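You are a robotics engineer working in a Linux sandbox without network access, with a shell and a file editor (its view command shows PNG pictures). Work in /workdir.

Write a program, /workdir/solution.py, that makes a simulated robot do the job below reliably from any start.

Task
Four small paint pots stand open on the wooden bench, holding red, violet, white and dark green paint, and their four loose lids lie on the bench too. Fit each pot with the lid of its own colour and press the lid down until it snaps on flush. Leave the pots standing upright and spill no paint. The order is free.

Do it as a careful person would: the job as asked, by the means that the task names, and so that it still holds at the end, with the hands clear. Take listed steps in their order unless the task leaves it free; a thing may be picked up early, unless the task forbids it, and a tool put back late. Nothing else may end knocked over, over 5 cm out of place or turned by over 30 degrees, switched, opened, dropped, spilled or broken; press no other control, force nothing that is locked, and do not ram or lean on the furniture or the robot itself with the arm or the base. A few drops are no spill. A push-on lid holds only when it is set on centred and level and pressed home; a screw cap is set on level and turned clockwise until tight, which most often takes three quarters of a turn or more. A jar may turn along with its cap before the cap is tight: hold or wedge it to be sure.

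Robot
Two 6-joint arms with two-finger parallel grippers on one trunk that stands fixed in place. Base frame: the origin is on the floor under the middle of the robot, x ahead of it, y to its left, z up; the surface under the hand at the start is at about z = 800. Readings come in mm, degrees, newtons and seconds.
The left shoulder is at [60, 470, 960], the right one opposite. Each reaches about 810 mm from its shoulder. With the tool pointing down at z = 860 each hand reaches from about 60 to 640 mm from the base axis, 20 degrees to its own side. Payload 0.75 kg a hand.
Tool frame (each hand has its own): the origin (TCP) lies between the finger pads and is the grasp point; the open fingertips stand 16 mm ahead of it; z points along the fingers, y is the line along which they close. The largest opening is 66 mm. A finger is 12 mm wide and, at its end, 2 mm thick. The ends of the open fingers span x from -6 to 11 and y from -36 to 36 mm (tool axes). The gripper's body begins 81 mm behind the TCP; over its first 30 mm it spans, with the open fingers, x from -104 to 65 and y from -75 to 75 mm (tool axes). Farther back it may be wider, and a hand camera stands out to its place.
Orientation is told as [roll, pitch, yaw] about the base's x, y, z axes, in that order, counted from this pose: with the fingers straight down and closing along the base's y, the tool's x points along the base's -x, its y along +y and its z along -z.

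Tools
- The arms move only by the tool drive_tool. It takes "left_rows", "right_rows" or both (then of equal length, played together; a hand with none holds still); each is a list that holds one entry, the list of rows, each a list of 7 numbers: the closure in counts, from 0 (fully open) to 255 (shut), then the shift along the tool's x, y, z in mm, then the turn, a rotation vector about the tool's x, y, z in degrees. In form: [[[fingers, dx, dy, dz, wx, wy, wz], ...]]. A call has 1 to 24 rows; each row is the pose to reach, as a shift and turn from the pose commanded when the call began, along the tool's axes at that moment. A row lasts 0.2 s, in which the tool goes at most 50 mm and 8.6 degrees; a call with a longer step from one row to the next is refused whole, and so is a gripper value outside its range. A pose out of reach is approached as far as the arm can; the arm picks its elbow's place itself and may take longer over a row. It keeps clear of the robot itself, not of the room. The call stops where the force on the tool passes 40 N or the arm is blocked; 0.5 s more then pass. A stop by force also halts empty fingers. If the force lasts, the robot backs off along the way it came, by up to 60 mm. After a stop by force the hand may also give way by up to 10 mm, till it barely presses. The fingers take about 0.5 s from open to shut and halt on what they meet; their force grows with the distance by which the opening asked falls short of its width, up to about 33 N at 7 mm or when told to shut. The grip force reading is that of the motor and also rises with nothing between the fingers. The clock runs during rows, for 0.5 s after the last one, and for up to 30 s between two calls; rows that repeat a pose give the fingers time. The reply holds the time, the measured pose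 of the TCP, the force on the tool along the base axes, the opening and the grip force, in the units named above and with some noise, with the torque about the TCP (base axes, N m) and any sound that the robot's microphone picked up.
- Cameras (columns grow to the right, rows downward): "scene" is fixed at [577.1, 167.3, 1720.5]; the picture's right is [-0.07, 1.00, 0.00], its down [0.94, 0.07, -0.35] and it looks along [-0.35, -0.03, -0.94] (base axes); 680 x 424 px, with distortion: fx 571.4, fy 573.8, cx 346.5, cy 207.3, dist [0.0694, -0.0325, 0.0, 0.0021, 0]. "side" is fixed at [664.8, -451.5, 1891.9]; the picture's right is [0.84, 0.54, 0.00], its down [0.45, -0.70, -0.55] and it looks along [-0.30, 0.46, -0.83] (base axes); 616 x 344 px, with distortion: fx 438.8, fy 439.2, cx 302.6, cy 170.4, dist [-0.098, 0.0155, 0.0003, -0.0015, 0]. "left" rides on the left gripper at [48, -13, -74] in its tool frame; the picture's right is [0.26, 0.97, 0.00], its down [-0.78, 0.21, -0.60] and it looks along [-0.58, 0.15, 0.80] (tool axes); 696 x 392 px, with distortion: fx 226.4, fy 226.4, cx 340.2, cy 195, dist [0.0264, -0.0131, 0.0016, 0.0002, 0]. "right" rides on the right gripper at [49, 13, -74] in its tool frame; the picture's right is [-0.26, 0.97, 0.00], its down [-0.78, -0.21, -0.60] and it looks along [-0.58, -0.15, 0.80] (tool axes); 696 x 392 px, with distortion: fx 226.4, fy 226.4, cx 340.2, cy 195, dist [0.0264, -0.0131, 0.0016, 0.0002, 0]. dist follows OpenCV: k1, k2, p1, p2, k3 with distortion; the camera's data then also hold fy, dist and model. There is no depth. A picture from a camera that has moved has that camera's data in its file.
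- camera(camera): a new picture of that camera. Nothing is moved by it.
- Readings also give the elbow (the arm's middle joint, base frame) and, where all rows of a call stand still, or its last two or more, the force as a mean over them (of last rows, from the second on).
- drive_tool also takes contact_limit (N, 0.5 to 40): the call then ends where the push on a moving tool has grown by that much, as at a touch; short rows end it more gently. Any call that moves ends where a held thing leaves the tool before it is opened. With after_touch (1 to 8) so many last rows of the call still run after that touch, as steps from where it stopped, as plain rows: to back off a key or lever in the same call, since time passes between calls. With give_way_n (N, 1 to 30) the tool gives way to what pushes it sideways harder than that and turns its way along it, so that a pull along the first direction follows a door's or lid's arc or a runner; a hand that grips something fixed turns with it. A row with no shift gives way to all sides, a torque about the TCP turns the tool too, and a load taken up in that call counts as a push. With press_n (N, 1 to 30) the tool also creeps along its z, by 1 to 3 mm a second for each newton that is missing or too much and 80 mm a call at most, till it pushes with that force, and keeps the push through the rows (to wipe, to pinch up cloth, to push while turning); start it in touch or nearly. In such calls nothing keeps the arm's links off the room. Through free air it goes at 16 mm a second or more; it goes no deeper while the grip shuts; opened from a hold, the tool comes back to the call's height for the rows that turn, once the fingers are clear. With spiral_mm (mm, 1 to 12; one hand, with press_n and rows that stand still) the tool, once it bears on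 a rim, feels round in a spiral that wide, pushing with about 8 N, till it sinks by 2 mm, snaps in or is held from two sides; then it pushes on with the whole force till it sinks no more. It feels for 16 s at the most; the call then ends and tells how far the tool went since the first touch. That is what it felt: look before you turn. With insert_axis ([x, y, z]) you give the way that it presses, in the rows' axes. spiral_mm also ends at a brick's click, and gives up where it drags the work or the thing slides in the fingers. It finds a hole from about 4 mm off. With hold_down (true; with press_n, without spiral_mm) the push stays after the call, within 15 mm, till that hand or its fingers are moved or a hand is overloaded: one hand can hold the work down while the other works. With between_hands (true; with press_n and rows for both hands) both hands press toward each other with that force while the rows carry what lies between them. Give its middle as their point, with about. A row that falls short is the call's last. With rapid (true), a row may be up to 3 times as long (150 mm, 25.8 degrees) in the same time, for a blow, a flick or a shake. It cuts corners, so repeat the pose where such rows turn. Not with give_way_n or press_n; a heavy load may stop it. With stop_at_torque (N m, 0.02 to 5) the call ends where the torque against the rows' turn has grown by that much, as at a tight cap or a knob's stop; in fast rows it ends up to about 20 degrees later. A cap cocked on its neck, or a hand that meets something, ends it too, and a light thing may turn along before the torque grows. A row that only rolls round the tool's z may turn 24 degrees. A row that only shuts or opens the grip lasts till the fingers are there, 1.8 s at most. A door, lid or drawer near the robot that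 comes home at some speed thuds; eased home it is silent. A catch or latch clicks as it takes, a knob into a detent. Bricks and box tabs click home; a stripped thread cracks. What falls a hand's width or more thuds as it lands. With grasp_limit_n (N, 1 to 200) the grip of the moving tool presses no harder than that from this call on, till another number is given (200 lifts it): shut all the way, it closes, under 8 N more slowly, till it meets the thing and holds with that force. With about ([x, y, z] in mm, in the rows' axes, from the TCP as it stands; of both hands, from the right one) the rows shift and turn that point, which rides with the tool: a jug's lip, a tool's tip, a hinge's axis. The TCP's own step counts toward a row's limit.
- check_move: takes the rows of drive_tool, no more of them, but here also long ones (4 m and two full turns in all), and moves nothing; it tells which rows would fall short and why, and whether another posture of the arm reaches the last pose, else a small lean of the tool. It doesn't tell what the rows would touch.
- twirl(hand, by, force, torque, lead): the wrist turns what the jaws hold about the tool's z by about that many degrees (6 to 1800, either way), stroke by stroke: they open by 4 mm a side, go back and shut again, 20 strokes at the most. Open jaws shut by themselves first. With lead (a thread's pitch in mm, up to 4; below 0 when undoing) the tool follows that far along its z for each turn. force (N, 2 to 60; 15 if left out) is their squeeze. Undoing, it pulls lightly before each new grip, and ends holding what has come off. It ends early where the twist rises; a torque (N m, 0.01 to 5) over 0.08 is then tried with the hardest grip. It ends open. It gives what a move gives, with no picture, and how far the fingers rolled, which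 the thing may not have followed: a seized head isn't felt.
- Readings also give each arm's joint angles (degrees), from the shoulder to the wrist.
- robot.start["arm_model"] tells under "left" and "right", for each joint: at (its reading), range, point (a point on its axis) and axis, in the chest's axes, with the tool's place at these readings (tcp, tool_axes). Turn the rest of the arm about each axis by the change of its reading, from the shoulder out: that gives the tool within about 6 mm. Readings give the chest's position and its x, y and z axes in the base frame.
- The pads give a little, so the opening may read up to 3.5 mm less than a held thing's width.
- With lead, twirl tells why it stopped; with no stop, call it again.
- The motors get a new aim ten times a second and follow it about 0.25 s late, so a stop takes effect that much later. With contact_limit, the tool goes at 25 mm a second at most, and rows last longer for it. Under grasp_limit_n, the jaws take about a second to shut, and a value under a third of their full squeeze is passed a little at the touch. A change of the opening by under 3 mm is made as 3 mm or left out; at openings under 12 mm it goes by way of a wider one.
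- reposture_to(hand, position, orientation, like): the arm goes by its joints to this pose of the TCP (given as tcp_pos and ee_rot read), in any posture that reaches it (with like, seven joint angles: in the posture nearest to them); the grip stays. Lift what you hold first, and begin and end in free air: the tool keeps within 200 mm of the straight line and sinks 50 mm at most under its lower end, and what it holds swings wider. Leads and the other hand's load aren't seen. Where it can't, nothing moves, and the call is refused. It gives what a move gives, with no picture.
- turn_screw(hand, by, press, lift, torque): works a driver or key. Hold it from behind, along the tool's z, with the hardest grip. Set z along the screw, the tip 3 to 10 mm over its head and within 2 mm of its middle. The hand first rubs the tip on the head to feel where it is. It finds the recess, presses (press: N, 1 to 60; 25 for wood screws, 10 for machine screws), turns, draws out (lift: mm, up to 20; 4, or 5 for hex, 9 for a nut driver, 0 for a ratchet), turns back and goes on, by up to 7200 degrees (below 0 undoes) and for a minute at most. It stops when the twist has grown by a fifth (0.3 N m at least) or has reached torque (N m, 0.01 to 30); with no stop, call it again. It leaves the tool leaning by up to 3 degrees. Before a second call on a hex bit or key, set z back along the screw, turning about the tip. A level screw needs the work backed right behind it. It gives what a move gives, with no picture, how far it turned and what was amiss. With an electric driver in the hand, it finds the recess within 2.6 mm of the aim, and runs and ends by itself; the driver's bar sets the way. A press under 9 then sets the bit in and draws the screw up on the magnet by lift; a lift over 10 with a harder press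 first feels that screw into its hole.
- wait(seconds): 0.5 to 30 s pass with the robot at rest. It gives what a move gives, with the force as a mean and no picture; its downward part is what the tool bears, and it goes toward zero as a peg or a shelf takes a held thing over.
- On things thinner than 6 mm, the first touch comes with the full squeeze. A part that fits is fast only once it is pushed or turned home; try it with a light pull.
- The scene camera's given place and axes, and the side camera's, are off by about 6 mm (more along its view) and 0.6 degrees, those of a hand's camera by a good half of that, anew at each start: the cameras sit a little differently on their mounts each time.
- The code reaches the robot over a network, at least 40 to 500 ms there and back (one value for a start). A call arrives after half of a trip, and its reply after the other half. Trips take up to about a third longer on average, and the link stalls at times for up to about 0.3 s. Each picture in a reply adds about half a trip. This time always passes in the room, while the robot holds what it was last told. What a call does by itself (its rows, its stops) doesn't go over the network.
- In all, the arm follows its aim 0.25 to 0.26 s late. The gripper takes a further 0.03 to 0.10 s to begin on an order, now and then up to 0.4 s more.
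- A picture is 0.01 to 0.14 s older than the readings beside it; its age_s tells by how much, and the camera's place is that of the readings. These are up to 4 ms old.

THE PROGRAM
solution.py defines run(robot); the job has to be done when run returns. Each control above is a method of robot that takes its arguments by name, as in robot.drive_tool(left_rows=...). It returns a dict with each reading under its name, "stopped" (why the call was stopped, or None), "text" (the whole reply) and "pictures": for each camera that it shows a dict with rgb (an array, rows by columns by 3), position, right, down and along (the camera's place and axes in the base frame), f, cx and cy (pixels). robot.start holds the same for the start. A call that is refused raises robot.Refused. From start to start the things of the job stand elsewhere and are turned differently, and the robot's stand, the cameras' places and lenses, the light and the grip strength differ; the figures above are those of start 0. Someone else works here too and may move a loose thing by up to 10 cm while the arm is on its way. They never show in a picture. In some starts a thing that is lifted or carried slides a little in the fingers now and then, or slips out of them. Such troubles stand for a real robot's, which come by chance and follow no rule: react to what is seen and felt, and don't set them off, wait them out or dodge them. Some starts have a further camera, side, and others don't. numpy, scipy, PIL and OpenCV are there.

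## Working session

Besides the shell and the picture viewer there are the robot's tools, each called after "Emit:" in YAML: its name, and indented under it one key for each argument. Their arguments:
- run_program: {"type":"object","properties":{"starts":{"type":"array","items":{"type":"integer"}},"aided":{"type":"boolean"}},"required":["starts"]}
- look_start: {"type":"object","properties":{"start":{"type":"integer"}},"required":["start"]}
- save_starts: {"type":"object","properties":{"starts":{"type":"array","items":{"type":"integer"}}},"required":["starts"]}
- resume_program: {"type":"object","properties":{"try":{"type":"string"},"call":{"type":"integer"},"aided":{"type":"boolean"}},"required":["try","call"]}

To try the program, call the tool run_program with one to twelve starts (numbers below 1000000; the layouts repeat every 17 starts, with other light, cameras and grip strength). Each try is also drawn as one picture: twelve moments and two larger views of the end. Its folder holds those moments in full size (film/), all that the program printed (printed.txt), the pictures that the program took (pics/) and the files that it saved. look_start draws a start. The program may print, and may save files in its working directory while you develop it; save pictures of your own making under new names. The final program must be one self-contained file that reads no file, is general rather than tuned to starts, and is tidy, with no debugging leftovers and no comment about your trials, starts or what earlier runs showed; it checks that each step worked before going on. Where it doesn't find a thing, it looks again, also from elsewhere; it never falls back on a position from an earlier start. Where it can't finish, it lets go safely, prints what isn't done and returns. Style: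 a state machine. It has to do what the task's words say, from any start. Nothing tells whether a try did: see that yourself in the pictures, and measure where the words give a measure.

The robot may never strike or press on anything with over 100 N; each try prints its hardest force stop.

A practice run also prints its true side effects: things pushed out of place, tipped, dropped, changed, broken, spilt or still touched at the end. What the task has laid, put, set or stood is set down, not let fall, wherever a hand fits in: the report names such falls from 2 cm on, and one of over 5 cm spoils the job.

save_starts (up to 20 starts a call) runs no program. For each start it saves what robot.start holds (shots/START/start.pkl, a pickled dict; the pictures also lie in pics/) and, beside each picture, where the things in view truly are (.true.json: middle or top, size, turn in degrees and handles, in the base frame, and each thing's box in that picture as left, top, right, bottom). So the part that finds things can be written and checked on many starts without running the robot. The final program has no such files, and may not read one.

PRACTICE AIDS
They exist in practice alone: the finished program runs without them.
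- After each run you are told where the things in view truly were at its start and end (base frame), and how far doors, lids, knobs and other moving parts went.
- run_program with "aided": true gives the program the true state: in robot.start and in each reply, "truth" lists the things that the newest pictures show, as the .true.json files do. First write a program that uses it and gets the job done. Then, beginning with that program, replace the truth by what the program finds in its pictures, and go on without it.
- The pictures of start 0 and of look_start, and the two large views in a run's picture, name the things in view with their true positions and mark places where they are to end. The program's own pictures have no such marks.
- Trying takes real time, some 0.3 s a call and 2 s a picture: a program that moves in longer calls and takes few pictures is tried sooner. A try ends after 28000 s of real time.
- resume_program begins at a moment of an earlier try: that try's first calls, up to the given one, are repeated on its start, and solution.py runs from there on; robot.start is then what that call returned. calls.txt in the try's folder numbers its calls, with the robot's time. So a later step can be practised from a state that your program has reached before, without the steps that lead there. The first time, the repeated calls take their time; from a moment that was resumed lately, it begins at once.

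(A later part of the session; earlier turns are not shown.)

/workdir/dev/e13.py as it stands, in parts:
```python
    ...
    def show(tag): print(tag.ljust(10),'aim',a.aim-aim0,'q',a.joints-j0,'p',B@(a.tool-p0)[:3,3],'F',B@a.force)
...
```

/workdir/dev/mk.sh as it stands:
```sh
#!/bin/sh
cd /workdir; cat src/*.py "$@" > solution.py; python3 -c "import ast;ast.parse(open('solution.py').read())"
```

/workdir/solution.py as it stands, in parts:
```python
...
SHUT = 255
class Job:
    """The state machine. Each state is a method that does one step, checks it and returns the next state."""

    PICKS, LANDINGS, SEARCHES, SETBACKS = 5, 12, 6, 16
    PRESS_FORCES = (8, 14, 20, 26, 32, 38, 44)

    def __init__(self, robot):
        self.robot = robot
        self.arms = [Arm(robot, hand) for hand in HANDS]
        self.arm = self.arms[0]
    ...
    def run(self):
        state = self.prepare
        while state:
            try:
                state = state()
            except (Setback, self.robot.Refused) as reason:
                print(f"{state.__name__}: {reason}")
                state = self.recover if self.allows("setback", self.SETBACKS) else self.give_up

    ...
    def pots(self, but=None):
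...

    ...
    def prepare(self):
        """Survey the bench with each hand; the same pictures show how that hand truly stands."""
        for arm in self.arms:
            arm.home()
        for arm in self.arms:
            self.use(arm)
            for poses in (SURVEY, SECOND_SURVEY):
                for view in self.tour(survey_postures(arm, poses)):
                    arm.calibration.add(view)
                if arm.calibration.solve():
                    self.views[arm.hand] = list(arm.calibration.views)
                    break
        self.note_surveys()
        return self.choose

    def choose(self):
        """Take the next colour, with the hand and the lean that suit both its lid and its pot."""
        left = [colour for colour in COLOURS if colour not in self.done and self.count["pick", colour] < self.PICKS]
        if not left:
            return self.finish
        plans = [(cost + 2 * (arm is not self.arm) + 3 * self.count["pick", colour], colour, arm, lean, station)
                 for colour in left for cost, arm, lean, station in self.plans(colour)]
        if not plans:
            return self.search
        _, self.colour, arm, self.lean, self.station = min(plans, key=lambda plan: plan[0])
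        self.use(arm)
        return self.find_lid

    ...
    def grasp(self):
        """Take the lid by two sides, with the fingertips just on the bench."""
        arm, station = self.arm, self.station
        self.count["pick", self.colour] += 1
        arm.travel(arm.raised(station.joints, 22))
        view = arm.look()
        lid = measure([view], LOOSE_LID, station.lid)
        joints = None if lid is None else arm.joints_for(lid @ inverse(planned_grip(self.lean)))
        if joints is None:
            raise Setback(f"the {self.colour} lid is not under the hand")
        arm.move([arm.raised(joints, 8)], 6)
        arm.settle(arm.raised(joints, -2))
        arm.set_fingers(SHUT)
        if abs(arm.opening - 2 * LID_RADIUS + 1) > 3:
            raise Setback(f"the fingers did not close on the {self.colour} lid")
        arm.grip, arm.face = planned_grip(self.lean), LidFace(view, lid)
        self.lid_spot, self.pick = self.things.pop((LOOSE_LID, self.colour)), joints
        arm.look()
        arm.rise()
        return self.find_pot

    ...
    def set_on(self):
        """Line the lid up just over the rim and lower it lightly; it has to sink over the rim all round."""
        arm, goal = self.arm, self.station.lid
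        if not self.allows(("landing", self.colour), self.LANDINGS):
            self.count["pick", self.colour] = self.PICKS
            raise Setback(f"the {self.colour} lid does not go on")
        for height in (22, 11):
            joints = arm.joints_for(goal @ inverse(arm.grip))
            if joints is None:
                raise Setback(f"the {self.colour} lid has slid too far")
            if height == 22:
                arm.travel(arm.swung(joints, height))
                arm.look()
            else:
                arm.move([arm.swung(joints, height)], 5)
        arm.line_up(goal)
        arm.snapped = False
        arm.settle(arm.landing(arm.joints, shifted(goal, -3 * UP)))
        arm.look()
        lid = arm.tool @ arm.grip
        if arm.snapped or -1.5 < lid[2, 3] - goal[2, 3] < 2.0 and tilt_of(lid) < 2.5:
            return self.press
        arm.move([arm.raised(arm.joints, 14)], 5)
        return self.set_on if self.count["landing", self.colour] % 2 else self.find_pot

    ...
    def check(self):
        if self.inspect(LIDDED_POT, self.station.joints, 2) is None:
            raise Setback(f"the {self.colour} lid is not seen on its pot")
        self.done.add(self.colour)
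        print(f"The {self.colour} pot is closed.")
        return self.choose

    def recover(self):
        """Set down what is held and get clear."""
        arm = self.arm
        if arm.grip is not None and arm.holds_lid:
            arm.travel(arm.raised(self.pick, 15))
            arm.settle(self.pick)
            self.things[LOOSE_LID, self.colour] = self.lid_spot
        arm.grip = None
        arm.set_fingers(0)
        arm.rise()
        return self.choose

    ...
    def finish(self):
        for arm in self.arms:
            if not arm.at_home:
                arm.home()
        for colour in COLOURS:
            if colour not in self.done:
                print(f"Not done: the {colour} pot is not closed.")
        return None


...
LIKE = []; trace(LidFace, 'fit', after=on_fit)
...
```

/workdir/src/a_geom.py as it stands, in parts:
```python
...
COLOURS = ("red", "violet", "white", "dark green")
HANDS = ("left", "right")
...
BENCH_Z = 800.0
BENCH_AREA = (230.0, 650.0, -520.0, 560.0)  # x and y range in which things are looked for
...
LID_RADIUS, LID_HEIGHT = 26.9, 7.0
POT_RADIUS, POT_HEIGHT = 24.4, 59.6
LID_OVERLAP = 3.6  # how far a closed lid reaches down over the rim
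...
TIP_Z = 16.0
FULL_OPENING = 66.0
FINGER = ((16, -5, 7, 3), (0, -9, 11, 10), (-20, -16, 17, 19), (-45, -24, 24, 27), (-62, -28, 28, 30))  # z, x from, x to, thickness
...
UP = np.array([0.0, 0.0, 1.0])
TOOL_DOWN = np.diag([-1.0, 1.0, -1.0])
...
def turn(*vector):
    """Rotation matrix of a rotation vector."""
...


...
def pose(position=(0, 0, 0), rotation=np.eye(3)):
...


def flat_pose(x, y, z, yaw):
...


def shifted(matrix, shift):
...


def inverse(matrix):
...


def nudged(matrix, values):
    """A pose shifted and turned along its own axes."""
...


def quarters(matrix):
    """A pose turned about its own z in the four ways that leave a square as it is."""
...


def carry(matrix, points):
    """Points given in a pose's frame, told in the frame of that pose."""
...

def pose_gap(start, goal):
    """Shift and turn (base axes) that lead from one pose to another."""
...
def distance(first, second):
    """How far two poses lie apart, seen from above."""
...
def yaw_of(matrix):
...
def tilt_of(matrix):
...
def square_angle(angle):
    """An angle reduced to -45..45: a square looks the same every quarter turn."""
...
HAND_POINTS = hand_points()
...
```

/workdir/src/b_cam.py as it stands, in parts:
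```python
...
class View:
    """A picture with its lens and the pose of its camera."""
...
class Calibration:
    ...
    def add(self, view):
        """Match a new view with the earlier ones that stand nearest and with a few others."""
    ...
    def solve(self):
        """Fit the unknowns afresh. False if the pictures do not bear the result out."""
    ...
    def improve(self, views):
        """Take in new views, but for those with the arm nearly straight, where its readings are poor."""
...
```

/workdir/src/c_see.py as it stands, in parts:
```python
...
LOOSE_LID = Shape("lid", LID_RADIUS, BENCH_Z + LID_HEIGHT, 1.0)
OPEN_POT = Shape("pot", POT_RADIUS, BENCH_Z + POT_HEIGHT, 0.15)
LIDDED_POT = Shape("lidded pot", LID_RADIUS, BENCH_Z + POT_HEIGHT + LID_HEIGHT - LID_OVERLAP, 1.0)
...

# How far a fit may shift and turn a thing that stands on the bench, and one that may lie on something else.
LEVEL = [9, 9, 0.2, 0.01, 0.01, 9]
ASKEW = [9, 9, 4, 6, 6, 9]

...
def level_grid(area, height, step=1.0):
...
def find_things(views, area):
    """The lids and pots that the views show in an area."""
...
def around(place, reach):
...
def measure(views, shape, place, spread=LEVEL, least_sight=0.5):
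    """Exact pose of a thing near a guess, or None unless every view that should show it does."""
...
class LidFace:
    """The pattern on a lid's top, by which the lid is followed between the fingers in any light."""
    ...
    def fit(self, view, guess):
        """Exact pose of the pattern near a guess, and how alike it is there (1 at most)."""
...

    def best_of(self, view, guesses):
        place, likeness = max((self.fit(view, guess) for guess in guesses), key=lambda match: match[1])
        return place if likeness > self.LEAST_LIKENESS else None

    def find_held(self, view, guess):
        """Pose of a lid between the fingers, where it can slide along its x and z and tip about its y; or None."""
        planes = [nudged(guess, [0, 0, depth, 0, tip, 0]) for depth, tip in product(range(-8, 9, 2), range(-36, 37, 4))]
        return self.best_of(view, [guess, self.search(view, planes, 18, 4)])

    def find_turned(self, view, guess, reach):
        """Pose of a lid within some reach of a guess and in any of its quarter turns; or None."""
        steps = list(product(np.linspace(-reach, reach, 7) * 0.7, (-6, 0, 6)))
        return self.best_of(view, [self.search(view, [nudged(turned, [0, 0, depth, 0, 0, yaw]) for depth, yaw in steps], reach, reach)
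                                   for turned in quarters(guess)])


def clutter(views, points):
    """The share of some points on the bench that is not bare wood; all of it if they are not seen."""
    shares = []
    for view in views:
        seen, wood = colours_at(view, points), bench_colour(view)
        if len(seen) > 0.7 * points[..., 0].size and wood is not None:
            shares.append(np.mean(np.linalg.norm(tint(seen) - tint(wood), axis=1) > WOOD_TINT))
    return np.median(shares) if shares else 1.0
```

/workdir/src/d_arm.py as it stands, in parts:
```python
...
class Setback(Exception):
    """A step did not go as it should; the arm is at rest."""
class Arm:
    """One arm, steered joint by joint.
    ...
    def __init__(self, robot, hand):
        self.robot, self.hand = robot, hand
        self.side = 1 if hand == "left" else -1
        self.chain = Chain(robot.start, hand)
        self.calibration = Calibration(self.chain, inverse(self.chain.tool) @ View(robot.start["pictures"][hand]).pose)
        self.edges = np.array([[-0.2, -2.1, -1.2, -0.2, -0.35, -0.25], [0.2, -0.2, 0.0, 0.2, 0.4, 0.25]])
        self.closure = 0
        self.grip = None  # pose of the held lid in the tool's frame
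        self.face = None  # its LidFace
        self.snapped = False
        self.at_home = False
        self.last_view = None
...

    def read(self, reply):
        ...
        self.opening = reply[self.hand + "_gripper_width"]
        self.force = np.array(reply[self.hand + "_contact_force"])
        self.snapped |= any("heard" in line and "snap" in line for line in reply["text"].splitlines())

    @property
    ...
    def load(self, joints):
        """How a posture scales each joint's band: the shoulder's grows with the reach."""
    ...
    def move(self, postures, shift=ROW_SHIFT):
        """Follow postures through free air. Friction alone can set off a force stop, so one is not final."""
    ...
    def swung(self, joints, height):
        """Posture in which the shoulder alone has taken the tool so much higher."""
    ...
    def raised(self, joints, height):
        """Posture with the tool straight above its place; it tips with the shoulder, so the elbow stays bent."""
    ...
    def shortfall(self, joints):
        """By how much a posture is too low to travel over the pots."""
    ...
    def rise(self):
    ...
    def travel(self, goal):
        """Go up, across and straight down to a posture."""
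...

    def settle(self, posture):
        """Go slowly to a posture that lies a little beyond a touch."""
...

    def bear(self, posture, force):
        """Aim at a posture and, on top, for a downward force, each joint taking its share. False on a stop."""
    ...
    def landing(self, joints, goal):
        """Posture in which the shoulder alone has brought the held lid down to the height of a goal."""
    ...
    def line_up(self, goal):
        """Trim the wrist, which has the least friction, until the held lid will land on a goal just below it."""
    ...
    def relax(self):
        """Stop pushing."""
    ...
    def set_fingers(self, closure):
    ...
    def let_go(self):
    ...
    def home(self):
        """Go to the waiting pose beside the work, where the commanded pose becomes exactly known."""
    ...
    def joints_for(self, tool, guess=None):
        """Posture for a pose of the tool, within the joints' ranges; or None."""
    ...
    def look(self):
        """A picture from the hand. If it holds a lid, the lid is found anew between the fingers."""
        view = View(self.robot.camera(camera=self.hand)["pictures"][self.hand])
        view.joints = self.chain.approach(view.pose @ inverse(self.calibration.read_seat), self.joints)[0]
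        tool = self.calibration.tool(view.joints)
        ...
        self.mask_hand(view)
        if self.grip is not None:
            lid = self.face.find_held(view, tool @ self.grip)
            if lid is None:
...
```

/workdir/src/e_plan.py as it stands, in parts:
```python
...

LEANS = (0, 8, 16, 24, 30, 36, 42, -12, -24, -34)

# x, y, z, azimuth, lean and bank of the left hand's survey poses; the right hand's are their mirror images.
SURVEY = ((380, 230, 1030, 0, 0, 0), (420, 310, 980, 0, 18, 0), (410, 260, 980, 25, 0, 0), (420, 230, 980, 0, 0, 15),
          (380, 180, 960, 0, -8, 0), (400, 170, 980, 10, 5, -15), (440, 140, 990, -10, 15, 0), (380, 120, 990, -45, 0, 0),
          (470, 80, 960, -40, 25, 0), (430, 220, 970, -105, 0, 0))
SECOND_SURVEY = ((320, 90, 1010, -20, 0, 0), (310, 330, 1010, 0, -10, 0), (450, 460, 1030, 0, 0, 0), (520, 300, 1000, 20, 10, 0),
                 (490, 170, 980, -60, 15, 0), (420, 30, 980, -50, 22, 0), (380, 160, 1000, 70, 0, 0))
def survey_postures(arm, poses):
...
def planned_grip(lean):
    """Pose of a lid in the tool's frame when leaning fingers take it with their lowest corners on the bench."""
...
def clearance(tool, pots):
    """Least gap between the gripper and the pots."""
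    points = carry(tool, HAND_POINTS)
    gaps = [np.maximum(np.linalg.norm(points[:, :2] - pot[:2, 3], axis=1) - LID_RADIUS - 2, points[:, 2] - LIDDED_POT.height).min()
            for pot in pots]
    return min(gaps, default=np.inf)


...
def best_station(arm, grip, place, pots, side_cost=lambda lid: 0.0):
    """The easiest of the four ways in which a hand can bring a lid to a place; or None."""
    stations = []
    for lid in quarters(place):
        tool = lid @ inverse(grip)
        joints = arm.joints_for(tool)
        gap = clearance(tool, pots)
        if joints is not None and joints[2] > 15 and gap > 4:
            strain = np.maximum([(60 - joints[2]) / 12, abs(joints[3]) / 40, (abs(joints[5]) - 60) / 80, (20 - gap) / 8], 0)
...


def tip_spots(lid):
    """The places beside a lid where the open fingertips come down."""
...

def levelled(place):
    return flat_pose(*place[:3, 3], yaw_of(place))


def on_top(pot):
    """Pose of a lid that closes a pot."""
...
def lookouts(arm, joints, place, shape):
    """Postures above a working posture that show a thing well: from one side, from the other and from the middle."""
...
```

```bash
cd /workdir; cp -r src /tmp/src_before_job; python3 - <<'EOF'
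import re
def sub(path, old, new):
    s=open(path).read(); assert s.count(old)==1,(path,old,s.count(old)); open(path,'w').write(s.replace(old,new))
# ---- c_see
s=open('src/c_see.py').read()
a=s.index('    def best_of(self'); b=s.index('def clutter(')
s=s[:a]+'''    def find_held(self, view, guess):
        """Pose of a lid between the fingers, where it can slide along its x and z and tip about its y; or None."""
        planes = [nudged(guess, [0, 0, depth, 0, tip, 0]) for depth, tip in product(range(-8, 9, 2), range(-36, 37, 4))]
        starts = guess, self.search(view, planes, 18, 4)
        place, likeness = max((self.fit(view, start) for start in starts), key=lambda match: match[1])
        return place if likeness > self.LEAST_LIKENESS else None


def recognise(faces, view, guess, reach):
    """Which of a lid's four quarter turns shows within some reach of a guess, and its pose; or None twice."""
    planes = [nudged(guess, [0, 0, depth, 0, 0, yaw]) for depth, yaw in product(np.linspace(-reach, reach, 7) * 0.7, (-6, 0, 6))]
    matches = [(face, *face.fit(view, face.search(view, planes, reach, reach))) for face in faces]
    face, place, likeness = max(matches, key=lambda match: match[2])
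    return (face, place) if likeness > LidFace.LEAST_LIKENESS else (None, None)


'''+s[b:]
open('src/c_see.py','w').write(s)
sub('src/c_see.py','''# How far a fit may shift and turn a thing that stands on the bench, and one that may lie on something else.
LEVEL = [9, 9, 0.2, 0.01, 0.01, 9]
''','''# How far a fit may shift and turn a thing: one that stands on the bench, the same seen so close that its size
# tells its distance, and one that may lie on something else.
LEVEL = [9, 9, 0.2, 0.01, 0.01, 9]
LEVEL_CLOSE = [9, 9, 0.5, 0.2, 0.2, 9]
''')
# ---- d_arm
sub('src/d_arm.py','''        self.face = None  # its LidFace
''','''        self.face = None  # its LidFace, if its top faces the hand
''')
sub('src/d_arm.py','''        self.force = np.array(reply[self.hand + "_contact_force"])
        self.snapped |= any("heard" in line and "snap" in line for line in reply["text"].splitlines())
''','''        self.listen(reply)

    def listen(self, reply):
        if self.grip is not None:
            self.snapped |= any("heard" in line and "snap" in line for line in reply["text"].splitlines())
''')
sub('src/d_arm.py','''    def settle(self, posture):''','''    def reach(self, tool):
        """Bring the tool to a pose close by, aiming off by as much as it falls short."""
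        goal = aim = self.joints_for(tool, self.joints)
        if goal is None:
            raise Setback("the hand cannot get there")
        for _ in range(4):
            self.move([aim], 8)
            if np.abs(pose_gap(tool, self.tool)).max() < 1.2:
                return
            aim = aim + 0.8 * (goal - self.joints)

    def settle(self, posture):''')
sub('src/d_arm.py','''        self.grip = None
        self.set_fingers(0)
''','''        self.grip = self.face = None
        self.snapped = False
        self.set_fingers(0)
''')
sub('src/d_arm.py','''        view = View(self.robot.camera(camera=self.hand)["pictures"][self.hand])
''','''        reply = self.robot.camera(camera=self.hand)
        self.listen(reply)
        view = View(reply["pictures"][self.hand])
''')
sub('src/d_arm.py','''        if self.grip is not None:
            lid = self.face''','''        if self.face is not None:
            lid = self.face''')
# ---- e_plan
sub('src/e_plan.py','''    """Least gap between the gripper and the pots."""
    points = carry(tool, HAND_POINTS)
''','''    """Least gap between the gripper and the pots, or between its body and the bench."""
    points = carry(tool, HAND_POINTS)
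''')
sub('src/e_plan.py','''    return min(gaps, default=np.inf)
''','''    return min(gaps + [points[HAND_POINTS[:, 2] < -40, 2].min() - BENCH_Z])
''')
sub('src/e_plan.py','''    stations = []
    for lid in quarters(place):
        tool = lid @ inverse(grip)
        joints = arm.joints_for(tool)
        gap = clearance(tool, pots)
''','''    stations = []
    for lid in quarters(place):
        tool = lid @ inverse(grip)
        joints = arm.joints_for(tool)
        gap = clearance(tool, [pot for pot in pots if distance(pot, place) > 40])
''')
sub('src/e_plan.py','''def levelled(place):
    return flat_pose(*place[:3, 3], yaw_of(place))


''','''def on_bench(lid):
    return lid[2, 3] < BENCH_Z + POT_HEIGHT / 2


''')
open('src/e_plan.py','a').write('''

def meeting(giver, taker):
    """Postures in which two hands face each other over the bench's front, the second one standing off from the lid
    that the first one holds; and the pose of that lid as the second one will take it."""
    guess = [45, 22, 120, 125, 64, 0]
    options = []
    for swing, roll in product((90, 75, 60), (0, 90, 180, 270)):
        offered = pose(MEETING_POINT, turn(-giver.side * swing, 0, 0) @ TOOL_DOWN @ turn(0, 0, roll))
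        for lid in quarters(nudged(offered @ giver.grip, [0, 0, -LID_HEIGHT, 180, 0, 0]))[1::2]:
            first, second = giver.joints_for(offered, guess), taker.joints_for(facing(lid, 60), guess)
            if first is not None and second is not None:
                cost = sum((joints[3] / 120) ** 2 + (40 / joints[4]) ** 2 + (joints[5] / 120) ** 2 + arm.shortfall(joints) / 10
                           for arm, joints in ((giver, first), (taker, second)))
                options.append((cost, first, second, lid))
    if not options:
        raise Setback("the hands cannot meet")
    return min(options, key=lambda option: option[0])[1:]


def facing(lid, standoff):
    """Pose of a tool that is square to a lid and stands off from the grasp."""
    return nudged(lid @ inverse(planned_grip(0)), [0, 0, -standoff, 0, 0, 0])
''')
sub('src/e_plan.py','''LEANS = (0, 8, 16, 24, 30, 36, 42, -12, -24, -34)
''','''LEANS = (0, 8, 16, 24, 30, 36, 42, -12, -24, -34)
MEETING_POINT = (335.0, 0.0, 985.0)
MIDDLE = flat_pose(330, 0, LOOSE_LID.height, 0)  # both hands reach the bench here
''')
EOF
cat > src/f_job.py <<'EOF'


# ---------------------------------------------------------------- what is known

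class Bench:
    """Where the pots and the loose lids were last seen."""

    def __init__(self):
        self.pots, self.lids = {}, {}  # by colour
        self.faces = {}  # the tops of the lids that have been handled, each in its four quarter turns
        self.closed = set()
        self.views = {}  # each hand's last survey
        self.decoys = []  # places where something only looked like a pot or a lid

    def could_be_lid(self, seen, colour):
        """A lid that has been handled may lie on a pot, or upside down, where its colour does not show."""
        if any(distance(seen.place, lid) < 25 for other, lid in self.lids.items() if other != colour):
            return False
        if colour in self.faces:
            return seen.shape is LOOSE_LID or seen.shape is LIDDED_POT and seen.colour == colour
        return seen.shape is LOOSE_LID and seen.colour == colour

    def update(self, known, colour, sightings):
        def merit(seen):
            unmoved = colour in known and distance(seen.place, known[colour]) < 25
            doubts = sum(distance(seen.place, decoy) < 25 for decoy in self.decoys)
            return seen.score + 0.3 * (seen.colour == colour) + unmoved - 0.3 * doubts

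        near = [seen for seen in sightings if colour not in known or distance(seen.place, known[colour]) < 130]
        best = max(near, key=merit, default=None)
        if best is not None and merit(best) > 0.35:
            known[colour] = best.place

    def note(self, sightings):
        for colour in sorted(COLOURS, key=lambda colour: colour not in self.lids):
            shape = LIDDED_POT if colour in self.closed else OPEN_POT
            self.update(self.pots, colour, [seen for seen in sightings if seen.shape is shape and seen.colour == colour])
            if colour not in self.closed:
                self.update(self.lids, colour, [seen for seen in sightings if self.could_be_lid(seen, colour)])

    def note_surveys(self):
        """Take in what the surveys show. While no lid has been handled, all else that looks like one is a decoy."""
        sightings = [seen for views in self.views.values() for seen in find_things(views, BENCH_AREA)]
        self.note(sightings)
        if not self.faces:
            known = [*self.pots.values(), *self.lids.values()]
            self.decoys += [seen.place for seen in sightings if all(distance(seen.place, place) > 25 for place in known)]

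    def pick_station(self, arm, lean, colour):
        return best_station(arm, planned_grip(lean), self.lids[colour], self.pots.values(),
                            lambda lid: 12 * clutter(self.views[arm.hand], tip_spots(lid)))

    def pot_station(self, arm, grip, pot):
        return best_station(arm, grip, on_top(pot), self.pots.values())

    def bare_station(self, arm, grip, near):
        """An easy way to lay a lid on bare bench close to a place; or None."""
        taken = [*self.pots.values(), *self.lids.values()]
        spots = [flat_pose(x, y, LOOSE_LID.height, yaw) for x, y, yaw in product(range(330, 460, 30), range(-300, 301, 30), (0, 45))]
        stations = []
        for spot in sorted(spots, key=lambda spot: distance(spot, near)):
            if len(stations) < 30 and all(distance(spot, place) > 85 for place in taken):
                litter = clutter(self.views[arm.hand], level_grid(around(spot, 42), BENCH_Z, 3.0))
                station = best_station(arm, grip, spot, self.pots.values(), lambda lid: 30 * litter + distance(lid, near) / 30)
                stations += [station] if station else []
        return min(stations, key=lambda station: station.cost, default=None)


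# ---------------------------------------------------------------- the job

@dataclass
class Plan:
    colour: str
    arm: Arm
    lean: float
    relay: bool  # only lay the lid down in the middle, from where it is easier to take to its pot
    cost: float


class Job:
    """The state machine. Each state is a method that does one step, checks it and returns the next state."""

    PICKS, SEARCHES, RELAYS = 9, 4, 2  # for each colour
    LANDINGS, SETBACKS = 7, 40
    PRESS_FORCES = (8, 14, 20, 26, 32, 38, 44)

    def __init__(self, robot):
        self.robot = robot
        self.arms = [Arm(robot, hand) for hand in HANDS]
        self.arm = self.arms[0]
        self.bench = Bench()
        self.count = Counter()
        self.confirmed = set()
        self.plan = self.colour = None
        self.station = None  # for the lid on the bench or on its pot, whichever comes next
        self.pot = None  # exact pose of the pot, as the working hand measured it

    def run(self):
        state = self.prepare
        while state:
            try:
                state = state()
            except (Setback, self.robot.Refused) as reason:
                print(f"{state.__name__}: {reason}")
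                state = self.recover if self.allows("setback", self.SETBACKS + 5) else None
        for colour in COLOURS:
            if colour not in self.bench.closed:
                print(f"Not done: the {colour} pot is not closed.")
            elif colour not in self.confirmed:
                print(f"Not sure: the {colour} lid snapped on, but was not seen flush.")

    def allows(self, what, limit):
        self.count[what] += 1
        return self.count[what] <= limit

    @property
    def other(self):
        return self.arms[self.arm is self.arms[0]]

    def use(self, arm):
        self.arm = arm
        if not self.other.at_home:
            self.other.home()

    def tour(self, postures):
        views = []
        for posture in postures:
            self.arm.travel(posture)
            views.append(self.arm.look())
        return views

    def lose(self, known, what):
        self.bench.decoys.append(known.pop(self.colour))
        return Setback(f"the {self.colour} {what} is not where it was seen")

    def locate(self, known, views, shape, spread):
        """Exact pose of the present lid or pot in close views. A setback if it has gone elsewhere."""
        expected = known[self.colour]
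        self.bench.note(find_things(views, around(expected, 140)))
        if distance(known[self.colour], expected) > 20:
            raise Setback(f"the {self.colour} {shape.name} has been moved")
        place = measure(views, shape, known[self.colour], spread)
        if place is None:
            raise self.lose(known, shape.name)
        known[self.colour] = place
        return place

    def plans(self, colour):
        bench = self.bench
        for arm, lean in product(self.arms, LEANS):
            pick = arm.hand in bench.views and bench.pick_station(arm, lean, colour)
            if pick:
                cost = pick.cost + abs(lean) / 20 + 1.5 * (lean < 0) + 0.5 * self.count[colour, arm.hand, lean]
                direct = bench.pot_station(arm, planned_grip(lean), bench.pots[colour])
                if direct:
                    yield Plan(colour, arm, lean, False, cost + direct.cost)
                relay = best_station(arm, planned_grip(lean), nudged(MIDDLE, [0, 0, 0, 0, 0, 45]), [])
                if relay and self.count["relay", colour] < self.RELAYS:
                    yield Plan(colour, arm, lean, True, cost + relay.cost + 4 + 6 * (distance(bench.lids[colour], MIDDLE) < 80))

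    def aim_at_pot(self):
        grip = planned_grip(self.plan.lean) if self.arm.grip is None else self.arm.grip
        self.station = self.bench.pot_station(self.arm, grip, self.bench.pots[self.colour] if self.pot is None else self.pot)
        if self.station is None:
            raise Setback(f"the hand cannot bring the {self.colour} lid to its pot")

    def aim_at_lid(self):
        self.station = self.bench.pick_station(self.arm, self.plan.lean, self.colour)
        if self.station is None:
            raise Setback(f"the hand cannot get at the {self.colour} lid")

    # ---- states

    def prepare(self):
        """Survey the bench with each hand; the same pictures show how that hand truly stands."""
        for arm in self.arms:
            if not arm.at_home:
                arm.home()
        for arm, poses in product(self.arms, (SURVEY, SECOND_SURVEY)):
            if arm.hand not in self.bench.views:
                self.use(arm)
                for view in self.tour(survey_postures(arm, poses)):
                    arm.calibration.add(view)
                if arm.calibration.solve():
                    self.bench.views[arm.hand] = list(arm.calibration.views)
        if not self.bench.views:
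            raise Setback("the bench is not recognised")
        self.bench.note_surveys()
        return self.choose

    def choose(self):
        """Take the next colour, with the hand and the lean that suit both its lid and its pot."""
        bench = self.bench
        left = [colour for colour in COLOURS if colour not in bench.closed and self.count["pick", colour] < self.PICKS]
        found = [colour for colour in left if colour in bench.lids and colour in bench.pots]
        if self.count["setback"] > self.SETBACKS:
            return self.finish
        if any(self.allows(("search", colour), self.SEARCHES) for colour in left if colour not in found):
            return self.search
        plans = [plan for colour in found for plan in self.plans(colour)]
        if not plans:
            return self.search if left and self.allows("last search", self.SEARCHES) else self.finish
        self.plan = min(plans, key=lambda plan: plan.cost + 2 * (plan.arm is not self.arm) + self.count["pick", plan.colour])
        self.colour, self.pot = self.plan.colour, None
        self.count[self.colour, self.plan.arm.hand, self.plan.lean] += 1
        self.use(self.plan.arm)
        return self.find_pot if on_bench(bench.lids[self.colour]) and not self.plan.relay else self.find_lid

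    def search(self):
        """Look over the whole bench again, from other places each time."""
        self.count["search"] += 1
        poses = (SURVEY[1::2], SURVEY[::2], SECOND_SURVEY)[self.count["search"] % 3]
        for arm in (self.arm, self.other):
            if arm.hand in self.bench.views:
                self.use(arm)
                self.bench.views[arm.hand] = self.tour(survey_postures(arm, poses))
        self.bench.note_surveys()
        return self.choose

    def find_pot(self):
        """Measure the pot from postures close to the one that will set the lid on."""
        arm, self.pot = self.arm, None
        self.aim_at_pot()
        views = self.tour(lookouts(arm, self.station.joints, self.bench.pots[self.colour], OPEN_POT))
        arm.calibration.improve(views)
        self.pot = self.locate(self.bench.pots, views, OPEN_POT, LEVEL)
        return self.find_lid if arm.grip is None else self.set_on

    def find_lid(self):
        self.aim_at_lid()
        views = self.tour(lookouts(self.arm, self.station.joints, self.bench.lids[self.colour], LOOSE_LID)[:2])
        self.locate(self.bench.lids, views, LOOSE_LID, ASKEW if self.colour in self.bench.faces else LEVEL)
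        self.aim_at_lid()
        return self.grasp

    def grasp(self):
        """Take the lid by two sides, with the fingertips down on the bench. Its pattern tells which side is up."""
        arm, bench, grip = self.arm, self.bench, planned_grip(self.plan.lean)
        arm.travel(arm.raised(self.station.joints, 22))
        view = arm.look()
        face, lid = recognise(bench.faces[self.colour], view, self.station.lid, 6) if self.colour in bench.faces else (None, None)
        if face is None:
            lid = measure([view], LOOSE_LID, self.station.lid, LEVEL_CLOSE)
            if lid is None or not on_bench(lid):
                raise self.lose(bench.lids, "lid")
            if self.colour not in bench.faces:
                bench.faces[self.colour] = [LidFace(view, turned) for turned in quarters(lid)]
                face = bench.faces[self.colour][0]
        self.count["pick", self.colour] += 1
        self.count["landing"] = self.count["search", self.colour] = 0
        joints = arm.joints_for(lid @ inverse(grip))
        if joints is None:
            raise Setback(f"the hand cannot get at the {self.colour} lid")
        arm.move([arm.raised(joints, 8)], 6)
        if on_bench(lid):
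            arm.settle(arm.raised(joints, -4.5))
        else:
            arm.reach(lid @ inverse(grip))
        arm.set_fingers(SHUT)
        if abs(arm.opening - 2 * LID_RADIUS + 1) > 3:
            raise Setback(f"the fingers did not close on the {self.colour} lid")
        arm.grip, arm.face = grip, face
        arm.look()
        if (grip @ inverse(arm.grip))[2, 3] > 3:
            arm.let_go()
            raise Setback(f"the fingers hold only the edge of the {self.colour} lid")
        del bench.lids[self.colour]
        arm.rise()
        return self.turn_over if face is None else self.put_down if self.plan.relay else self.bring

    def turn_over(self):
        """Hold an overturned lid out to the other hand, which takes it from its top."""
        giver, taker = self.arm, self.other
        offering, waiting, lid = meeting(giver, taker)
        giver.travel(offering)
        taker.travel(waiting)
        try:
            for reach, standoff in ((25, 30), (8, 12), (6, -2)):
                face, lid = recognise(self.bench.faces[self.colour], taker.look(), lid, reach)
                if face is None:
                    raise Setback(f"the top of the {self.colour} lid is not seen")
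                taker.reach(facing(lid, standoff))
            taker.set_fingers(SHUT)
            if not taker.holds_lid:
                raise Setback(f"the other hand did not get the {self.colour} lid")
            taker.grip, taker.face = planned_grip(0), face
            self.arm = taker
        finally:
            self.other.let_go()
            self.other.reach(nudged(self.other.tool, [0, 0, -50, 0, 0, 0]))
            self.other.home()
        taker.look()
        return self.put_down

    def bring(self):
        """Take the lid to a place over its pot and a little beyond, from where one picture shows them both."""
        arm = self.arm
        if self.pot is None:
            return self.find_pot
        self.aim_at_pot()
        peep = arm.joints_for(nudged(self.station.lid, [22 - self.plan.lean / 2, 0, 28, 0, 0, 0]) @ inverse(arm.grip))
        arm.travel(arm.raised(self.station.joints, 28) if peep is None else peep)
        seen = measure([arm.look()], OPEN_POT, self.pot, least_sight=0.2)
        return self.find_pot if seen is None or distance(seen, self.pot) > 2.5 else self.set_on

    def set_on(self):
        """Line the lid up just over the rim and lower it lightly."""
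        arm = self.arm
        if not self.allows("landing", self.LANDINGS):
            raise Setback(f"the {self.colour} lid does not go on")
        self.aim_at_pot()
        goal = self.station.lid
        arm.travel(arm.swung(self.station.joints, 22))
        arm.move([arm.swung(self.station.joints, 11)], 5)
        arm.line_up(shifted(goal, LID_OVERLAP * UP))
        arm.settle(arm.landing(arm.joints, shifted(goal, -2 * UP)))
        arm.look()
        lid = arm.tool @ arm.grip
        well_set = distance(lid, goal) < 2.5 and -1.5 < lid[2, 3] - goal[2, 3] < 5 and tilt_of(lid) < 5
        return self.press if well_set or arm.snapped else self.bring

    def press(self):
        """Press harder step by step until the lid snaps; not hard, though, on one that stays up on the rim."""
        arm, goal = self.arm, self.station.lid
        posture = arm.joints
        for force in self.PRESS_FORCES:
            if arm.snapped or not arm.bear(posture, force) or arm.snapped:
                break
            arm.look()
            height = (arm.tool @ arm.grip)[2, 3] - goal[2, 3]
            if height < -4 or height > 2 and force >= 26:
                break
        arm.relax()
        return self.release if arm.snapped else self.bring

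    def release(self):
        self.bench.closed.add(self.colour)
        self.arm.let_go()
        self.arm.rise()
        return self.check

    def check(self):
        """The lid has to be seen level and at the height of a closed one."""
        goal = self.station.lid
        views = []
        for posture in lookouts(self.arm, self.station.joints, goal, LIDDED_POT):
            views += self.tour([posture])
            lid = measure(views, LIDDED_POT, goal, ASKEW) if len(views) > 1 else None
            if lid is not None and abs(lid[2, 3] - goal[2, 3]) < 2 and tilt_of(lid) < 2.5:
                self.confirmed.add(self.colour)
                print(f"The {self.colour} pot is closed.")
                break
        return self.choose

    def put_down(self):
        """Lay the held lid on bare bench: in the middle if that was planned, else close by."""
        arm = self.arm
        near = MIDDLE if self.plan.relay and arm.face is not None else arm.tool
        self.count["relay", self.colour] += self.plan.relay
        station = self.bench.bare_station(arm, arm.grip, near) or self.bench.bare_station(arm, planned_grip(16), near)
        if station is None:
            raise Setback("there is no room to lay the lid down")
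        arm.travel(arm.raised(station.joints, 12))
        arm.settle(arm.raised(station.joints, -3))
        arm.let_go()
        self.bench.lids[self.colour] = station.lid
        arm.rise()
        return self.choose

    def recover(self):
        """Set down what is held and get clear."""
        arm = self.arm
        if arm.snapped:
            return self.release
        if arm.grip is not None and arm.holds_lid:
            return self.put_down
        arm.let_go()
        arm.rise()
        return self.choose if self.bench.views else self.prepare

    def finish(self):
        for arm in self.arms:
            if not arm.at_home:
                arm.home()
        return None


def run(robot):
    Job(robot).run()
EOF
sed -i 's/^FULL_OPENING = 66.0$/FULL_OPENING = 66.0\nSHUT = 255/' src/a_geom.py
cat > dev/wrap.py <<'EOF'


# ======== development wrapper
import pickle, sys, time, traceback
np.set_printoptions(precision=2, suppress=True, linewidth=220)
LOG = []; TRUTH = {}; JOB = [None]; LIKE = []
class Spy:
    def __init__(s, r): s.r = r; s.start = r.start; s.Refused = r.Refused; s.n = 0; s.take(r.start)
    def take(s, rep):
        for t in rep.get('truth') or []: TRUTH[t['name']] = t
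    def __getattr__(s, name):
        f = getattr(s.r, name)
        def g(**k):
            rep = f(**k); s.n += 1; s.take(rep)
            if name != 'camera': s.last = rep
            if rep.get('stopped'): print('      STOP', s.n, rep['stopped'])
            for l in rep['text'].splitlines():
                if 'heard' in l: print('      ', l)
            return rep
        return g
def truth(c):
    l, p = TRUTH.get(f'{c} pot lid'), TRUTH.get(f'{c} paint pot')
    return '' if not (l and p) else f"T {np.array(l['centre'][:2]) - p['centre'][:2]} z {l['centre'][2]} tilt {l.get('tilt')} dyaw {square_angle(l['yaw'] - p['yaw'])} pot {p['centre']} {p.get('tilt')}"
def trace(cls, name, before=None, after=None):
    f = cls[name] if isinstance(cls, dict) else getattr(cls, name)
    def g(self, *a, **k):
        m = before and before(self, *a)
        r = f(self, *a, **k)
        after and after(self, r, m, *a)
        return r
    g.__name__ = name
    if isinstance(cls, dict): cls[name] = g
    else: setattr(cls, name, g)
def lidstate(a):
    j = JOB[0]
    if a.grip is None or j.station is None: return ''
    g = pose_gap(j.station.lid, a.tool @ a.grip); d = pose_gap(np.eye(4), inverse(planned_grip(j.plan.lean)) @ a.grip)
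    return f'lid-goal {g} grip {d.round(1)}'
STATES = 'prepare choose search find_lid grasp find_pot bring turn_over set_on press release check recover put_down finish'.split()
def on_state(j, n):
    STATE[0] = n
    print(f'[{j.robot.n}] {n}', j.colour, j.arm.hand, j.plan and (j.plan.lean, round(float(j.plan.cost), 1), 'RELAY' * j.plan.relay), '' if j.station is None or n not in ('grasp', 'set_on') else f'c{j.station.cost:.1f} q{j.station.joints.round()}')
STATE = [None]
for n in STATES: trace(Job, n, before=lambda j, n=n: on_state(j, n))
def on_look(a, v, m):
    j = JOB[0]; st = sys._getframe(2).f_code.co_name
    LOG.append(dict(kind='look', n=a.robot.n, hand=a.hand, state=STATE[0], colour=j.colour, view={k: x for k, x in v.__dict__.items() if k not in ('looks', 'spots', 'grey')}, grip=a.grip, grip0=m, opening=a.opening, values=a.calibration.values.copy(),
                    goal=j.station and j.station.lid, pot=j.pot, lean=j.plan and j.plan.lean, truth=dict(TRUTH)))
    if st != 'tour': print(f'    look {a.robot.n}', lidstate(a), f'w{a.opening}', LIKE, truth(j.colour) if st in ('set_on', 'press') else '')
    LIKE.clear()
trace(Arm, 'look', before=lambda a: a.grip, after=on_look)
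def on_bear(a, r, m, posture, force=0):
    F = np.array(a.robot.last[a.hand + '_contact_force'])
    LOG.append(dict(kind='bear', n=a.robot.n, hand=a.hand, posture=posture, force=force, aim=a.aim, joints=a.joints, edges=a.edges.copy(), F=F, M=a.robot.last[a.hand + '_moment']))
    print(f'    bear {force} F{F} moved {pose_gap(a.calibration.tool(posture), a.tool)[:3]} dq {a.joints - posture}')
trace(Arm, 'bear', after=on_bear); trace(Arm, 'settle', after=on_bear)
trace(Arm, 'send', after=lambda a, r, m, *x: LOG.append(dict(kind='send', n=a.robot.n, ok=r, hand=a.hand, aim=a.aim, joints=a.joints, held=a.grip is not None, w=a.opening)))
trace(LidFace, 'fit', after=lambda f, r, m, *x: LIKE.append(round(float(r[1]), 2)))
def on_recognise(faces, r, m, view, guess, reach):
    print('    recognise', LIKE, None if r[0] is None else pose_gap(guess, r[1])); LIKE.clear()
trace(globals(), 'recognise', after=on_recognise)
def on_measure(views, r, m, shape, place, *a):
    print('    measure', shape.name, len(views), None if r is None else f'{r[:3, 3]} gap {pose_gap(place, r)}')
trace(globals(), 'measure', after=on_measure)
def on_line(a, r, m, goal):
    print(f'    line_up {a.robot.n - m} calls', pose_gap(goal, a.calibration.tool(a.landing(a.joints, goal)) @ a.grip), 'gap', ((a.tool @ a.grip) - goal)[2, 3].round(1))
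trace(Arm, 'line_up', before=lambda a, g: a.robot.n, after=on_line)
trace(Arm, 'reach', before=lambda a, g: a.robot.n, after=lambda a, r, m, goal: print(f'    reach {a.hand} {a.robot.n - m} calls', pose_gap(goal, a.tool), a.joints.round()))
def on_note(b, r, m, sightings):
    if STATE[0] in ('prepare', 'search'):
        print('     seen', ' '.join(f'{s.shape.name[:3]}{len(s.shape.name)}/{str(s.colour)[:3]}{s.place[:2, 3].astype(int).tolist()}{s.score:.2f}' for s in sightings))
        print('     pots', {c[:3]: p[:2, 3].astype(int).tolist() for c, p in b.pots.items()}, 'lids', {c[:3]: p[:3, 3].astype(int).tolist() for c, p in b.lids.items()})
trace(Bench, 'note', after=on_note)
def run(robot):
    spy = Spy(robot); JOB[0] = Job(spy); t = time.time()
    try: JOB[0].run()
    except Exception: traceback.print_exc(file=sys.stdout)
    finally:
        print('calls', spy.n, 'real', round(time.time() - t), {k: v for k, v in JOB[0].count.items() if k in ('setback', 'search') or k[0] in ('pick', 'relay')})
        pickle.dump(dict(start=robot.start, log=LOG), open('log2.pkl', 'wb'))
EOF
sed -i 's/^def mk(d): .*/def mk(d):\n    v=View.__new__(View); v.__dict__=dict(d); v.grey=v.rgb.astype(np.float32).mean(2); return v/' dev/lib.py
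cat > dev/t21.py <<'EOF'
from lib import *
st=pickle.load(open('/workdir/shots/0/start.pkl','rb'))
class R: start=st
J=Job(R); A=J.arms
for g,t in (A,A[::-1]):
    for lean in LEANS:
        g.grip=planned_grip(lean); a,b,lid=meeting(g,t); c=t.joints_for(facing(lid,-2),b)
        print(g.hand,lean,a.round(),b.round(),c.round(),round(g.shortfall(a)),round(t.shortfall(b)),lid[:3,2],lid[:3,3].round())
LY=pickle.load(open('lay.pkl','rb'))
import lib
lib.clutter=lambda v,p:0
J.bench.views={'left':[],'right':[]}
for k,l in sorted(LY.items()):
    s=f'{k:2d}'; t=time.time()
    for c in COLOURS:
        J.bench.pots[c]=flat_pose(*l[c+' paint pot'][0][:2],859.6,l[c+' paint pot'][1]); J.bench.lids[c]=flat_pose(*l[c+' pot lid'][0][:2],807,l[c+' pot lid'][1])
    for c in COLOURS:
        P=list(J.plans(c)); p=min(P,key=lambda p:p.cost); d=min([q.cost for q in P if not q.relay],default=99)
        s+=f' | {p.arm.hand[0]} {p.lean:3d} c{p.cost:.1f} '+(f'RELAY({d:.1f})' if p.relay else '')
    print(s,round(time.time()-t,1))
EOF
cd dev; python3 t21.py
```

```text
left 0 [ 44.  25. 112. 126.  62.  33.] [ 34.  19. 124. 118.  70. -58.] [ 42.  23. 116. 124.  64. -57.] 1 0 [ 0. -1. -0.] [335. -16. 986.]
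left 8 [ 44.  25. 112. 126.  62.  33.] [ 34.  13. 123. 110.  61. -49.] [ 42.  19. 115. 116.  55. -49.] 1 0 [ 0.   -0.99  0.14] [335. -16. 987.]
left 16 [ 44.  25. 112. 126.  62.  33.] [ 35.   8. 120.  99.  53. -36.] [ 43.  16. 112. 105.  47. -38.] 1 0 [ 0.   -0.96  0.28] [335. -17. 988.]
left 24 [ 44.  25. 112. 126.  62.  33.] [ 37.   6. 115.  85.  47. -21.] [ 44.  14. 109.  90.  41. -23.] 1 0 [ 0.   -0.91  0.41] [335. -17. 989.]
left 30 [ 44.  25. 112. 126.  62.  33.] [ 39.   4. 111.  72.  45.  -8.] [ 45.  13. 106.  77.  39. -10.] 1 0 [ 0.   -0.87  0.5 ] [335. -17. 990.]
left 36 [ 44.  25. 112. 126.  62.  33.] [ 40.   4. 106.  59.  46.   6.] [ 46.  13. 102.  63.  39.   4.] 1 0 [ 0.   -0.81  0.59] [335. -17. 991.]
left 42 [ 44.  25. 112. 126.  62.  33.] [ 43.   5. 101.  47.  48.  18.] [47. 13. 98. 50. 41. 17.] 1 0 [ 0.   -0.74  0.67] [335. -17. 992.]
left -12 [ 44.  25. 112. 126.  62. -57.] [ 30.  25. 113. 104.  78.  41.] [ 38.  28. 107. 109.  72.  42.] 0 2 [ 0.21 -0.98 -0.  ] [336. -17. 985.]
left -24 [ 44.  25. 112. 126.  62. -57.] [28. 33. 98. 93. 87. 49.] [36. 34. 96. 98. 81. 50.] 0 2 [ 0.41 -0.91 -0.  ] [337. -17. 985.]
left -34 [ 44.  25. 112. 126.  62. -57.] [28. 40. 84. 87. 95. 56.] [36. 40. 85. 91. 89. 56.] 0 2 [ 0.56 -0.83 -0.  ] [339. -17. 985.]
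right 0 [ 45.  25. 112. 126.  62.  33.] [ 34.  19. 124. 118.  70. -58.] [ 42.  23. 116. 124.  64. -57.] 1 0 [-0.  1. -0.] [335.  16. 986.]
right 8 [ 45.  25. 112. 126.  62.  33.] [ 34.  13. 123. 110.  61. -49.] [ 42.  19. 115. 116.  55. -49.] 1 0 [-0.    0.99  0.14] [335.  16. 987.]
right 16 [ 45.  25. 112. 126.  62.  33.] [ 35.   8. 120.  99.  53. -36.] [ 43.  16. 112. 105.  47. -38.] 1 0 [-0.    0.96  0.28] [335.  17. 988.]
right 24 [ 45.  25. 112. 126.  62.  33.] [ 37.   5. 115.  85.  47. -21.] [ 44.  14. 109.  90.  41. -23.] 1 0 [-0.    0.91  0.41] [335.  17. 989.]
right 30 [ 45.  25. 112. 126.  62.  33.] [ 39.   4. 111.  72.  45.  -8.] [ 45.  13. 106.  77.  39. -10.] 1 0 [-0.    0.87  0.5 ] [335.  17. 990.]
right 36 [ 45.  25. 112. 126.  62.  33.] [ 40.   4. 106.  59.  46.   6.] [ 46.  13. 102.  63.  39.   4.] 1 0 [-0.    0.81  0.59] [335.  17. 991.]
right 42 [ 45.  25. 112. 126.  62.  33.] [ 43.   5. 101.  47.  48.  18.] [47. 13. 98. 50. 41. 17.] 1 0 [-0.    0.74  0.67] [335.  17. 992.]
right -12 [ 45.  25. 112. 126.  62. -57.] [ 30.  25. 113. 104.  78.  41.] [ 38.  28. 107. 109.  72.  42.] 0 2 [ 0.21  0.98 -0.  ] [336.  17. 985.]
right -24 [ 45.  25. 112. 126.  62. -57.] [28. 33. 98. 93. 87. 49.] [36. 34. 96. 98. 81. 50.] 0 2 [ 0.41  0.91 -0.  ] [337.  17. 985.]
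right -34 [ 45.  25. 112. 126.  62. -57.] [28. 40. 84. 87. 95. 56.] [36. 40. 85. 91. 89. 55.] 0 2 [ 0.56  0.83 -0.  ] [339.  17. 985.]
 0 | l   0 c0.0  | l   0 c0.0  | r  24 c2.0  | r  16 c1.3  2.4
 2 | l   0 c0.0  | l   0 c0.4  | r   0 c0.2  | r   0 c0.0  2.2
 3 | l   0 c0.0  | l   8 c0.4  | r   0 c2.3  | r   0 c0.0  2.2
 4 | l   0 c0.3  | l   0 c0.7  | r  30 c3.3  | r   0 c0.0  2.2
 5 | l   0 c0.0  | l   0 c1.2  | r   0 c0.2  | r   0 c0.0  2.1
 6 | l   0 c0.0  | l   0 c0.3  | r  24 c2.1  | r   0 c0.0  2.4
 7 | l   0 c0.0  | l   0 c0.5  | r   0 c4.0 RELAY(11.2) | r  30 c2.4  2.4
 8 | l   0 c0.0  | l   8 c0.7  | r   8 c0.5  | r   0 c0.0  2.1
 9 | l   0 c0.0  | l  16 c1.3  | r   0 c1.6  | r   0 c0.0  2.3
10 | l   0 c0.0  | l   0 c0.0  | r  30 c3.3  | r  16 c0.9  2.3
11 | l   0 c0.0  | l   0 c0.0  | r   0 c5.1 RELAY(5.6) | r  16 c1.2  2.2
12 | l   0 c0.0  | l   8 c0.5  | r  16 c2.7  | r   0 c0.0  2.5
13 | l   0 c0.0  | l   0 c0.0  | l  36 c3.7  | r  24 c1.9  2.4
14 | l   0 c0.0  | l   8 c0.5  | r   8 c0.8  | r   0 c0.0  2.4
15 | l   0 c0.0  | l   0 c0.0  | r  16 c2.0  | r   0 c0.0  2.4
16 | l   0 c0.4  | l   0 c0.0  | l  30 c3.9  | r  16 c1.0  2.5
```

```bash
cd /workdir; python3 - <<'EOF'
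def sub(path, old, new):
    s=open(path).read(); assert s.count(old)==1,(path,old,s.count(old)); open(path,'w').write(s.replace(old,new))
s=open('src/f_job.py').read()
a=s.index('    def plans(self'); b=s.index('    def aim_at_pot')
s=s[:a]+'''    def plans(self, colour):
        """All ways to take a lid to its pot, straight or by way of the middle; those tried before count as harder."""
        bench, ways = self.bench, []
        for arm, lean in product(self.arms, LEANS):
            if arm.hand in bench.views:
                grip = planned_grip(lean)
                stations = (bench.pick_station(arm, lean, colour), best_station(arm, grip, MIDDLE, []),
                            bench.pot_station(arm, grip, bench.pots[colour]))
                base = abs(lean) / 20 + 1.5 * (lean < 0) + 0.5 * self.count[colour, arm.hand, lean]
                ways.append((arm, lean, base, *(station.cost if station else np.inf for station in stations)))
        onward = min(base + middle + pot for _, _, base, _, middle, pot in ways)
        plans = [Plan(colour, arm, lean, relay, base + pick + (middle + onward + 2.5 if relay else pot))
                 for arm, lean, base, pick, middle, pot in ways for relay in (False, True)]
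        return [plan for plan in plans if plan.cost < np.inf]

'''+s[b:]
open('src/f_job.py','w').write(s)
sub('src/f_job.py','PICKS, SEARCHES, RELAYS = 9, 4, 2','PICKS, SEARCHES = 9, 4')
sub('src/f_job.py','''        self.count["relay", self.colour] += self.plan.relay
''','')
sub('src/e_plan.py','MIDDLE = flat_pose(330, 0, LOOSE_LID.height, 0)','MIDDLE = flat_pose(330, 0, LOOSE_LID.height, 45)')
sub('src/e_plan.py','(335.0, 0.0, 985.0)','(335.0, 0.0, 988.0)')
EOF
cd dev; python3 t21.py | tail -16; python3 - <<'EOF'
import pickle
LY=pickle.load(open('lay.pkl','rb'))
for k in (7,11,13,16,4,10): print(k,{n.replace(' pot','').replace(' paint',' P'):[int(x) for x in p[:2]] for n,(p,y) in LY[k].items() if 'white' in n or 'green' in n})
EOF
```

```text
 0 | l   0 c0.0  | l   0 c0.0  | r  24 c2.0  | r  16 c1.3  3.3
 2 | l   0 c0.0  | l   0 c0.4  | r   0 c0.2  | r   0 c0.0  3.0
 3 | l   0 c0.0  | l   8 c0.4  | r   0 c2.3  | r   0 c0.0  3.0
 4 | l   0 c0.3  | l   0 c0.7  | r   0 c2.9 RELAY(3.3) | r   0 c0.0  4.5
 5 | l   0 c0.0  | l   0 c1.2  | r   0 c0.2  | r   0 c0.0  3.2
 6 | l   0 c0.0  | l   0 c0.3  | r  24 c2.1  | r   0 c0.0  3.4
 7 | l   0 c0.0  | l   0 c0.5  | r   0 c3.7 RELAY(11.2) | r  30 c2.4  4.3
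 8 | l   0 c0.0  | l   8 c0.7  | r   8 c0.5  | r   0 c0.0  3.1
 9 | l   0 c0.0  | l  16 c1.3  | r   0 c1.6  | r   0 c0.0  3.1
10 | l   0 c0.0  | l   0 c0.0  | r  30 c3.3  | r  16 c0.9  3.3
11 | l   0 c0.0  | l   0 c0.0  | r   0 c4.9 RELAY(5.6) | r  16 c1.2  3.1
12 | l   0 c0.0  | l   8 c0.5  | r  16 c2.7  | r   0 c0.0  3.3
13 | l   0 c0.0  | l   0 c0.0  | l  36 c3.7  | r  24 c1.9  3.5
14 | l   0 c0.0  | l   8 c0.5  | r   8 c0.8  | r   0 c0.0  3.3
15 | l   0 c0.0  | l   0 c0.0  | r  16 c2.0  | r   0 c0.0  3.3
16 | l   0 c0.4  | l   0 c0.0  | r   0 c2.6 RELAY(3.9) | r  16 c1.0  3.7
7 {'white P': [518, 74], 'dark green P': [524, -12], 'white lid': [420, -90], 'dark green lid': [420, 30]}
11 {'white P': [461, -26], 'dark green P': [370, -181], 'white lid': [370, -90], 'dark green lid': [370, 30]}
13 {'white P': [509, 83], 'dark green P': [472, -192], 'white lid': [420, -90], 'dark green lid': [420, 30]}
16 {'white P': [440, 84], 'dark green P': [445, -122], 'white lid': [370, -90], 'dark green lid': [370, 30]}
4 {'white P': [443, 59], 'dark green P': [425, -259], 'dark green lid': [370, -20], 'white lid': [370, -140]}
10 {'white P': [502, 24], 'dark green P': [533, -106], 'dark green lid': [420, -20], 'white lid': [420, -140]}
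```

```bash
cd /workdir; dev/mk.sh dev/wrap.py; python3 -m pyflakes solution.py 2>/dev/null | head
```

```text
(no output)
```

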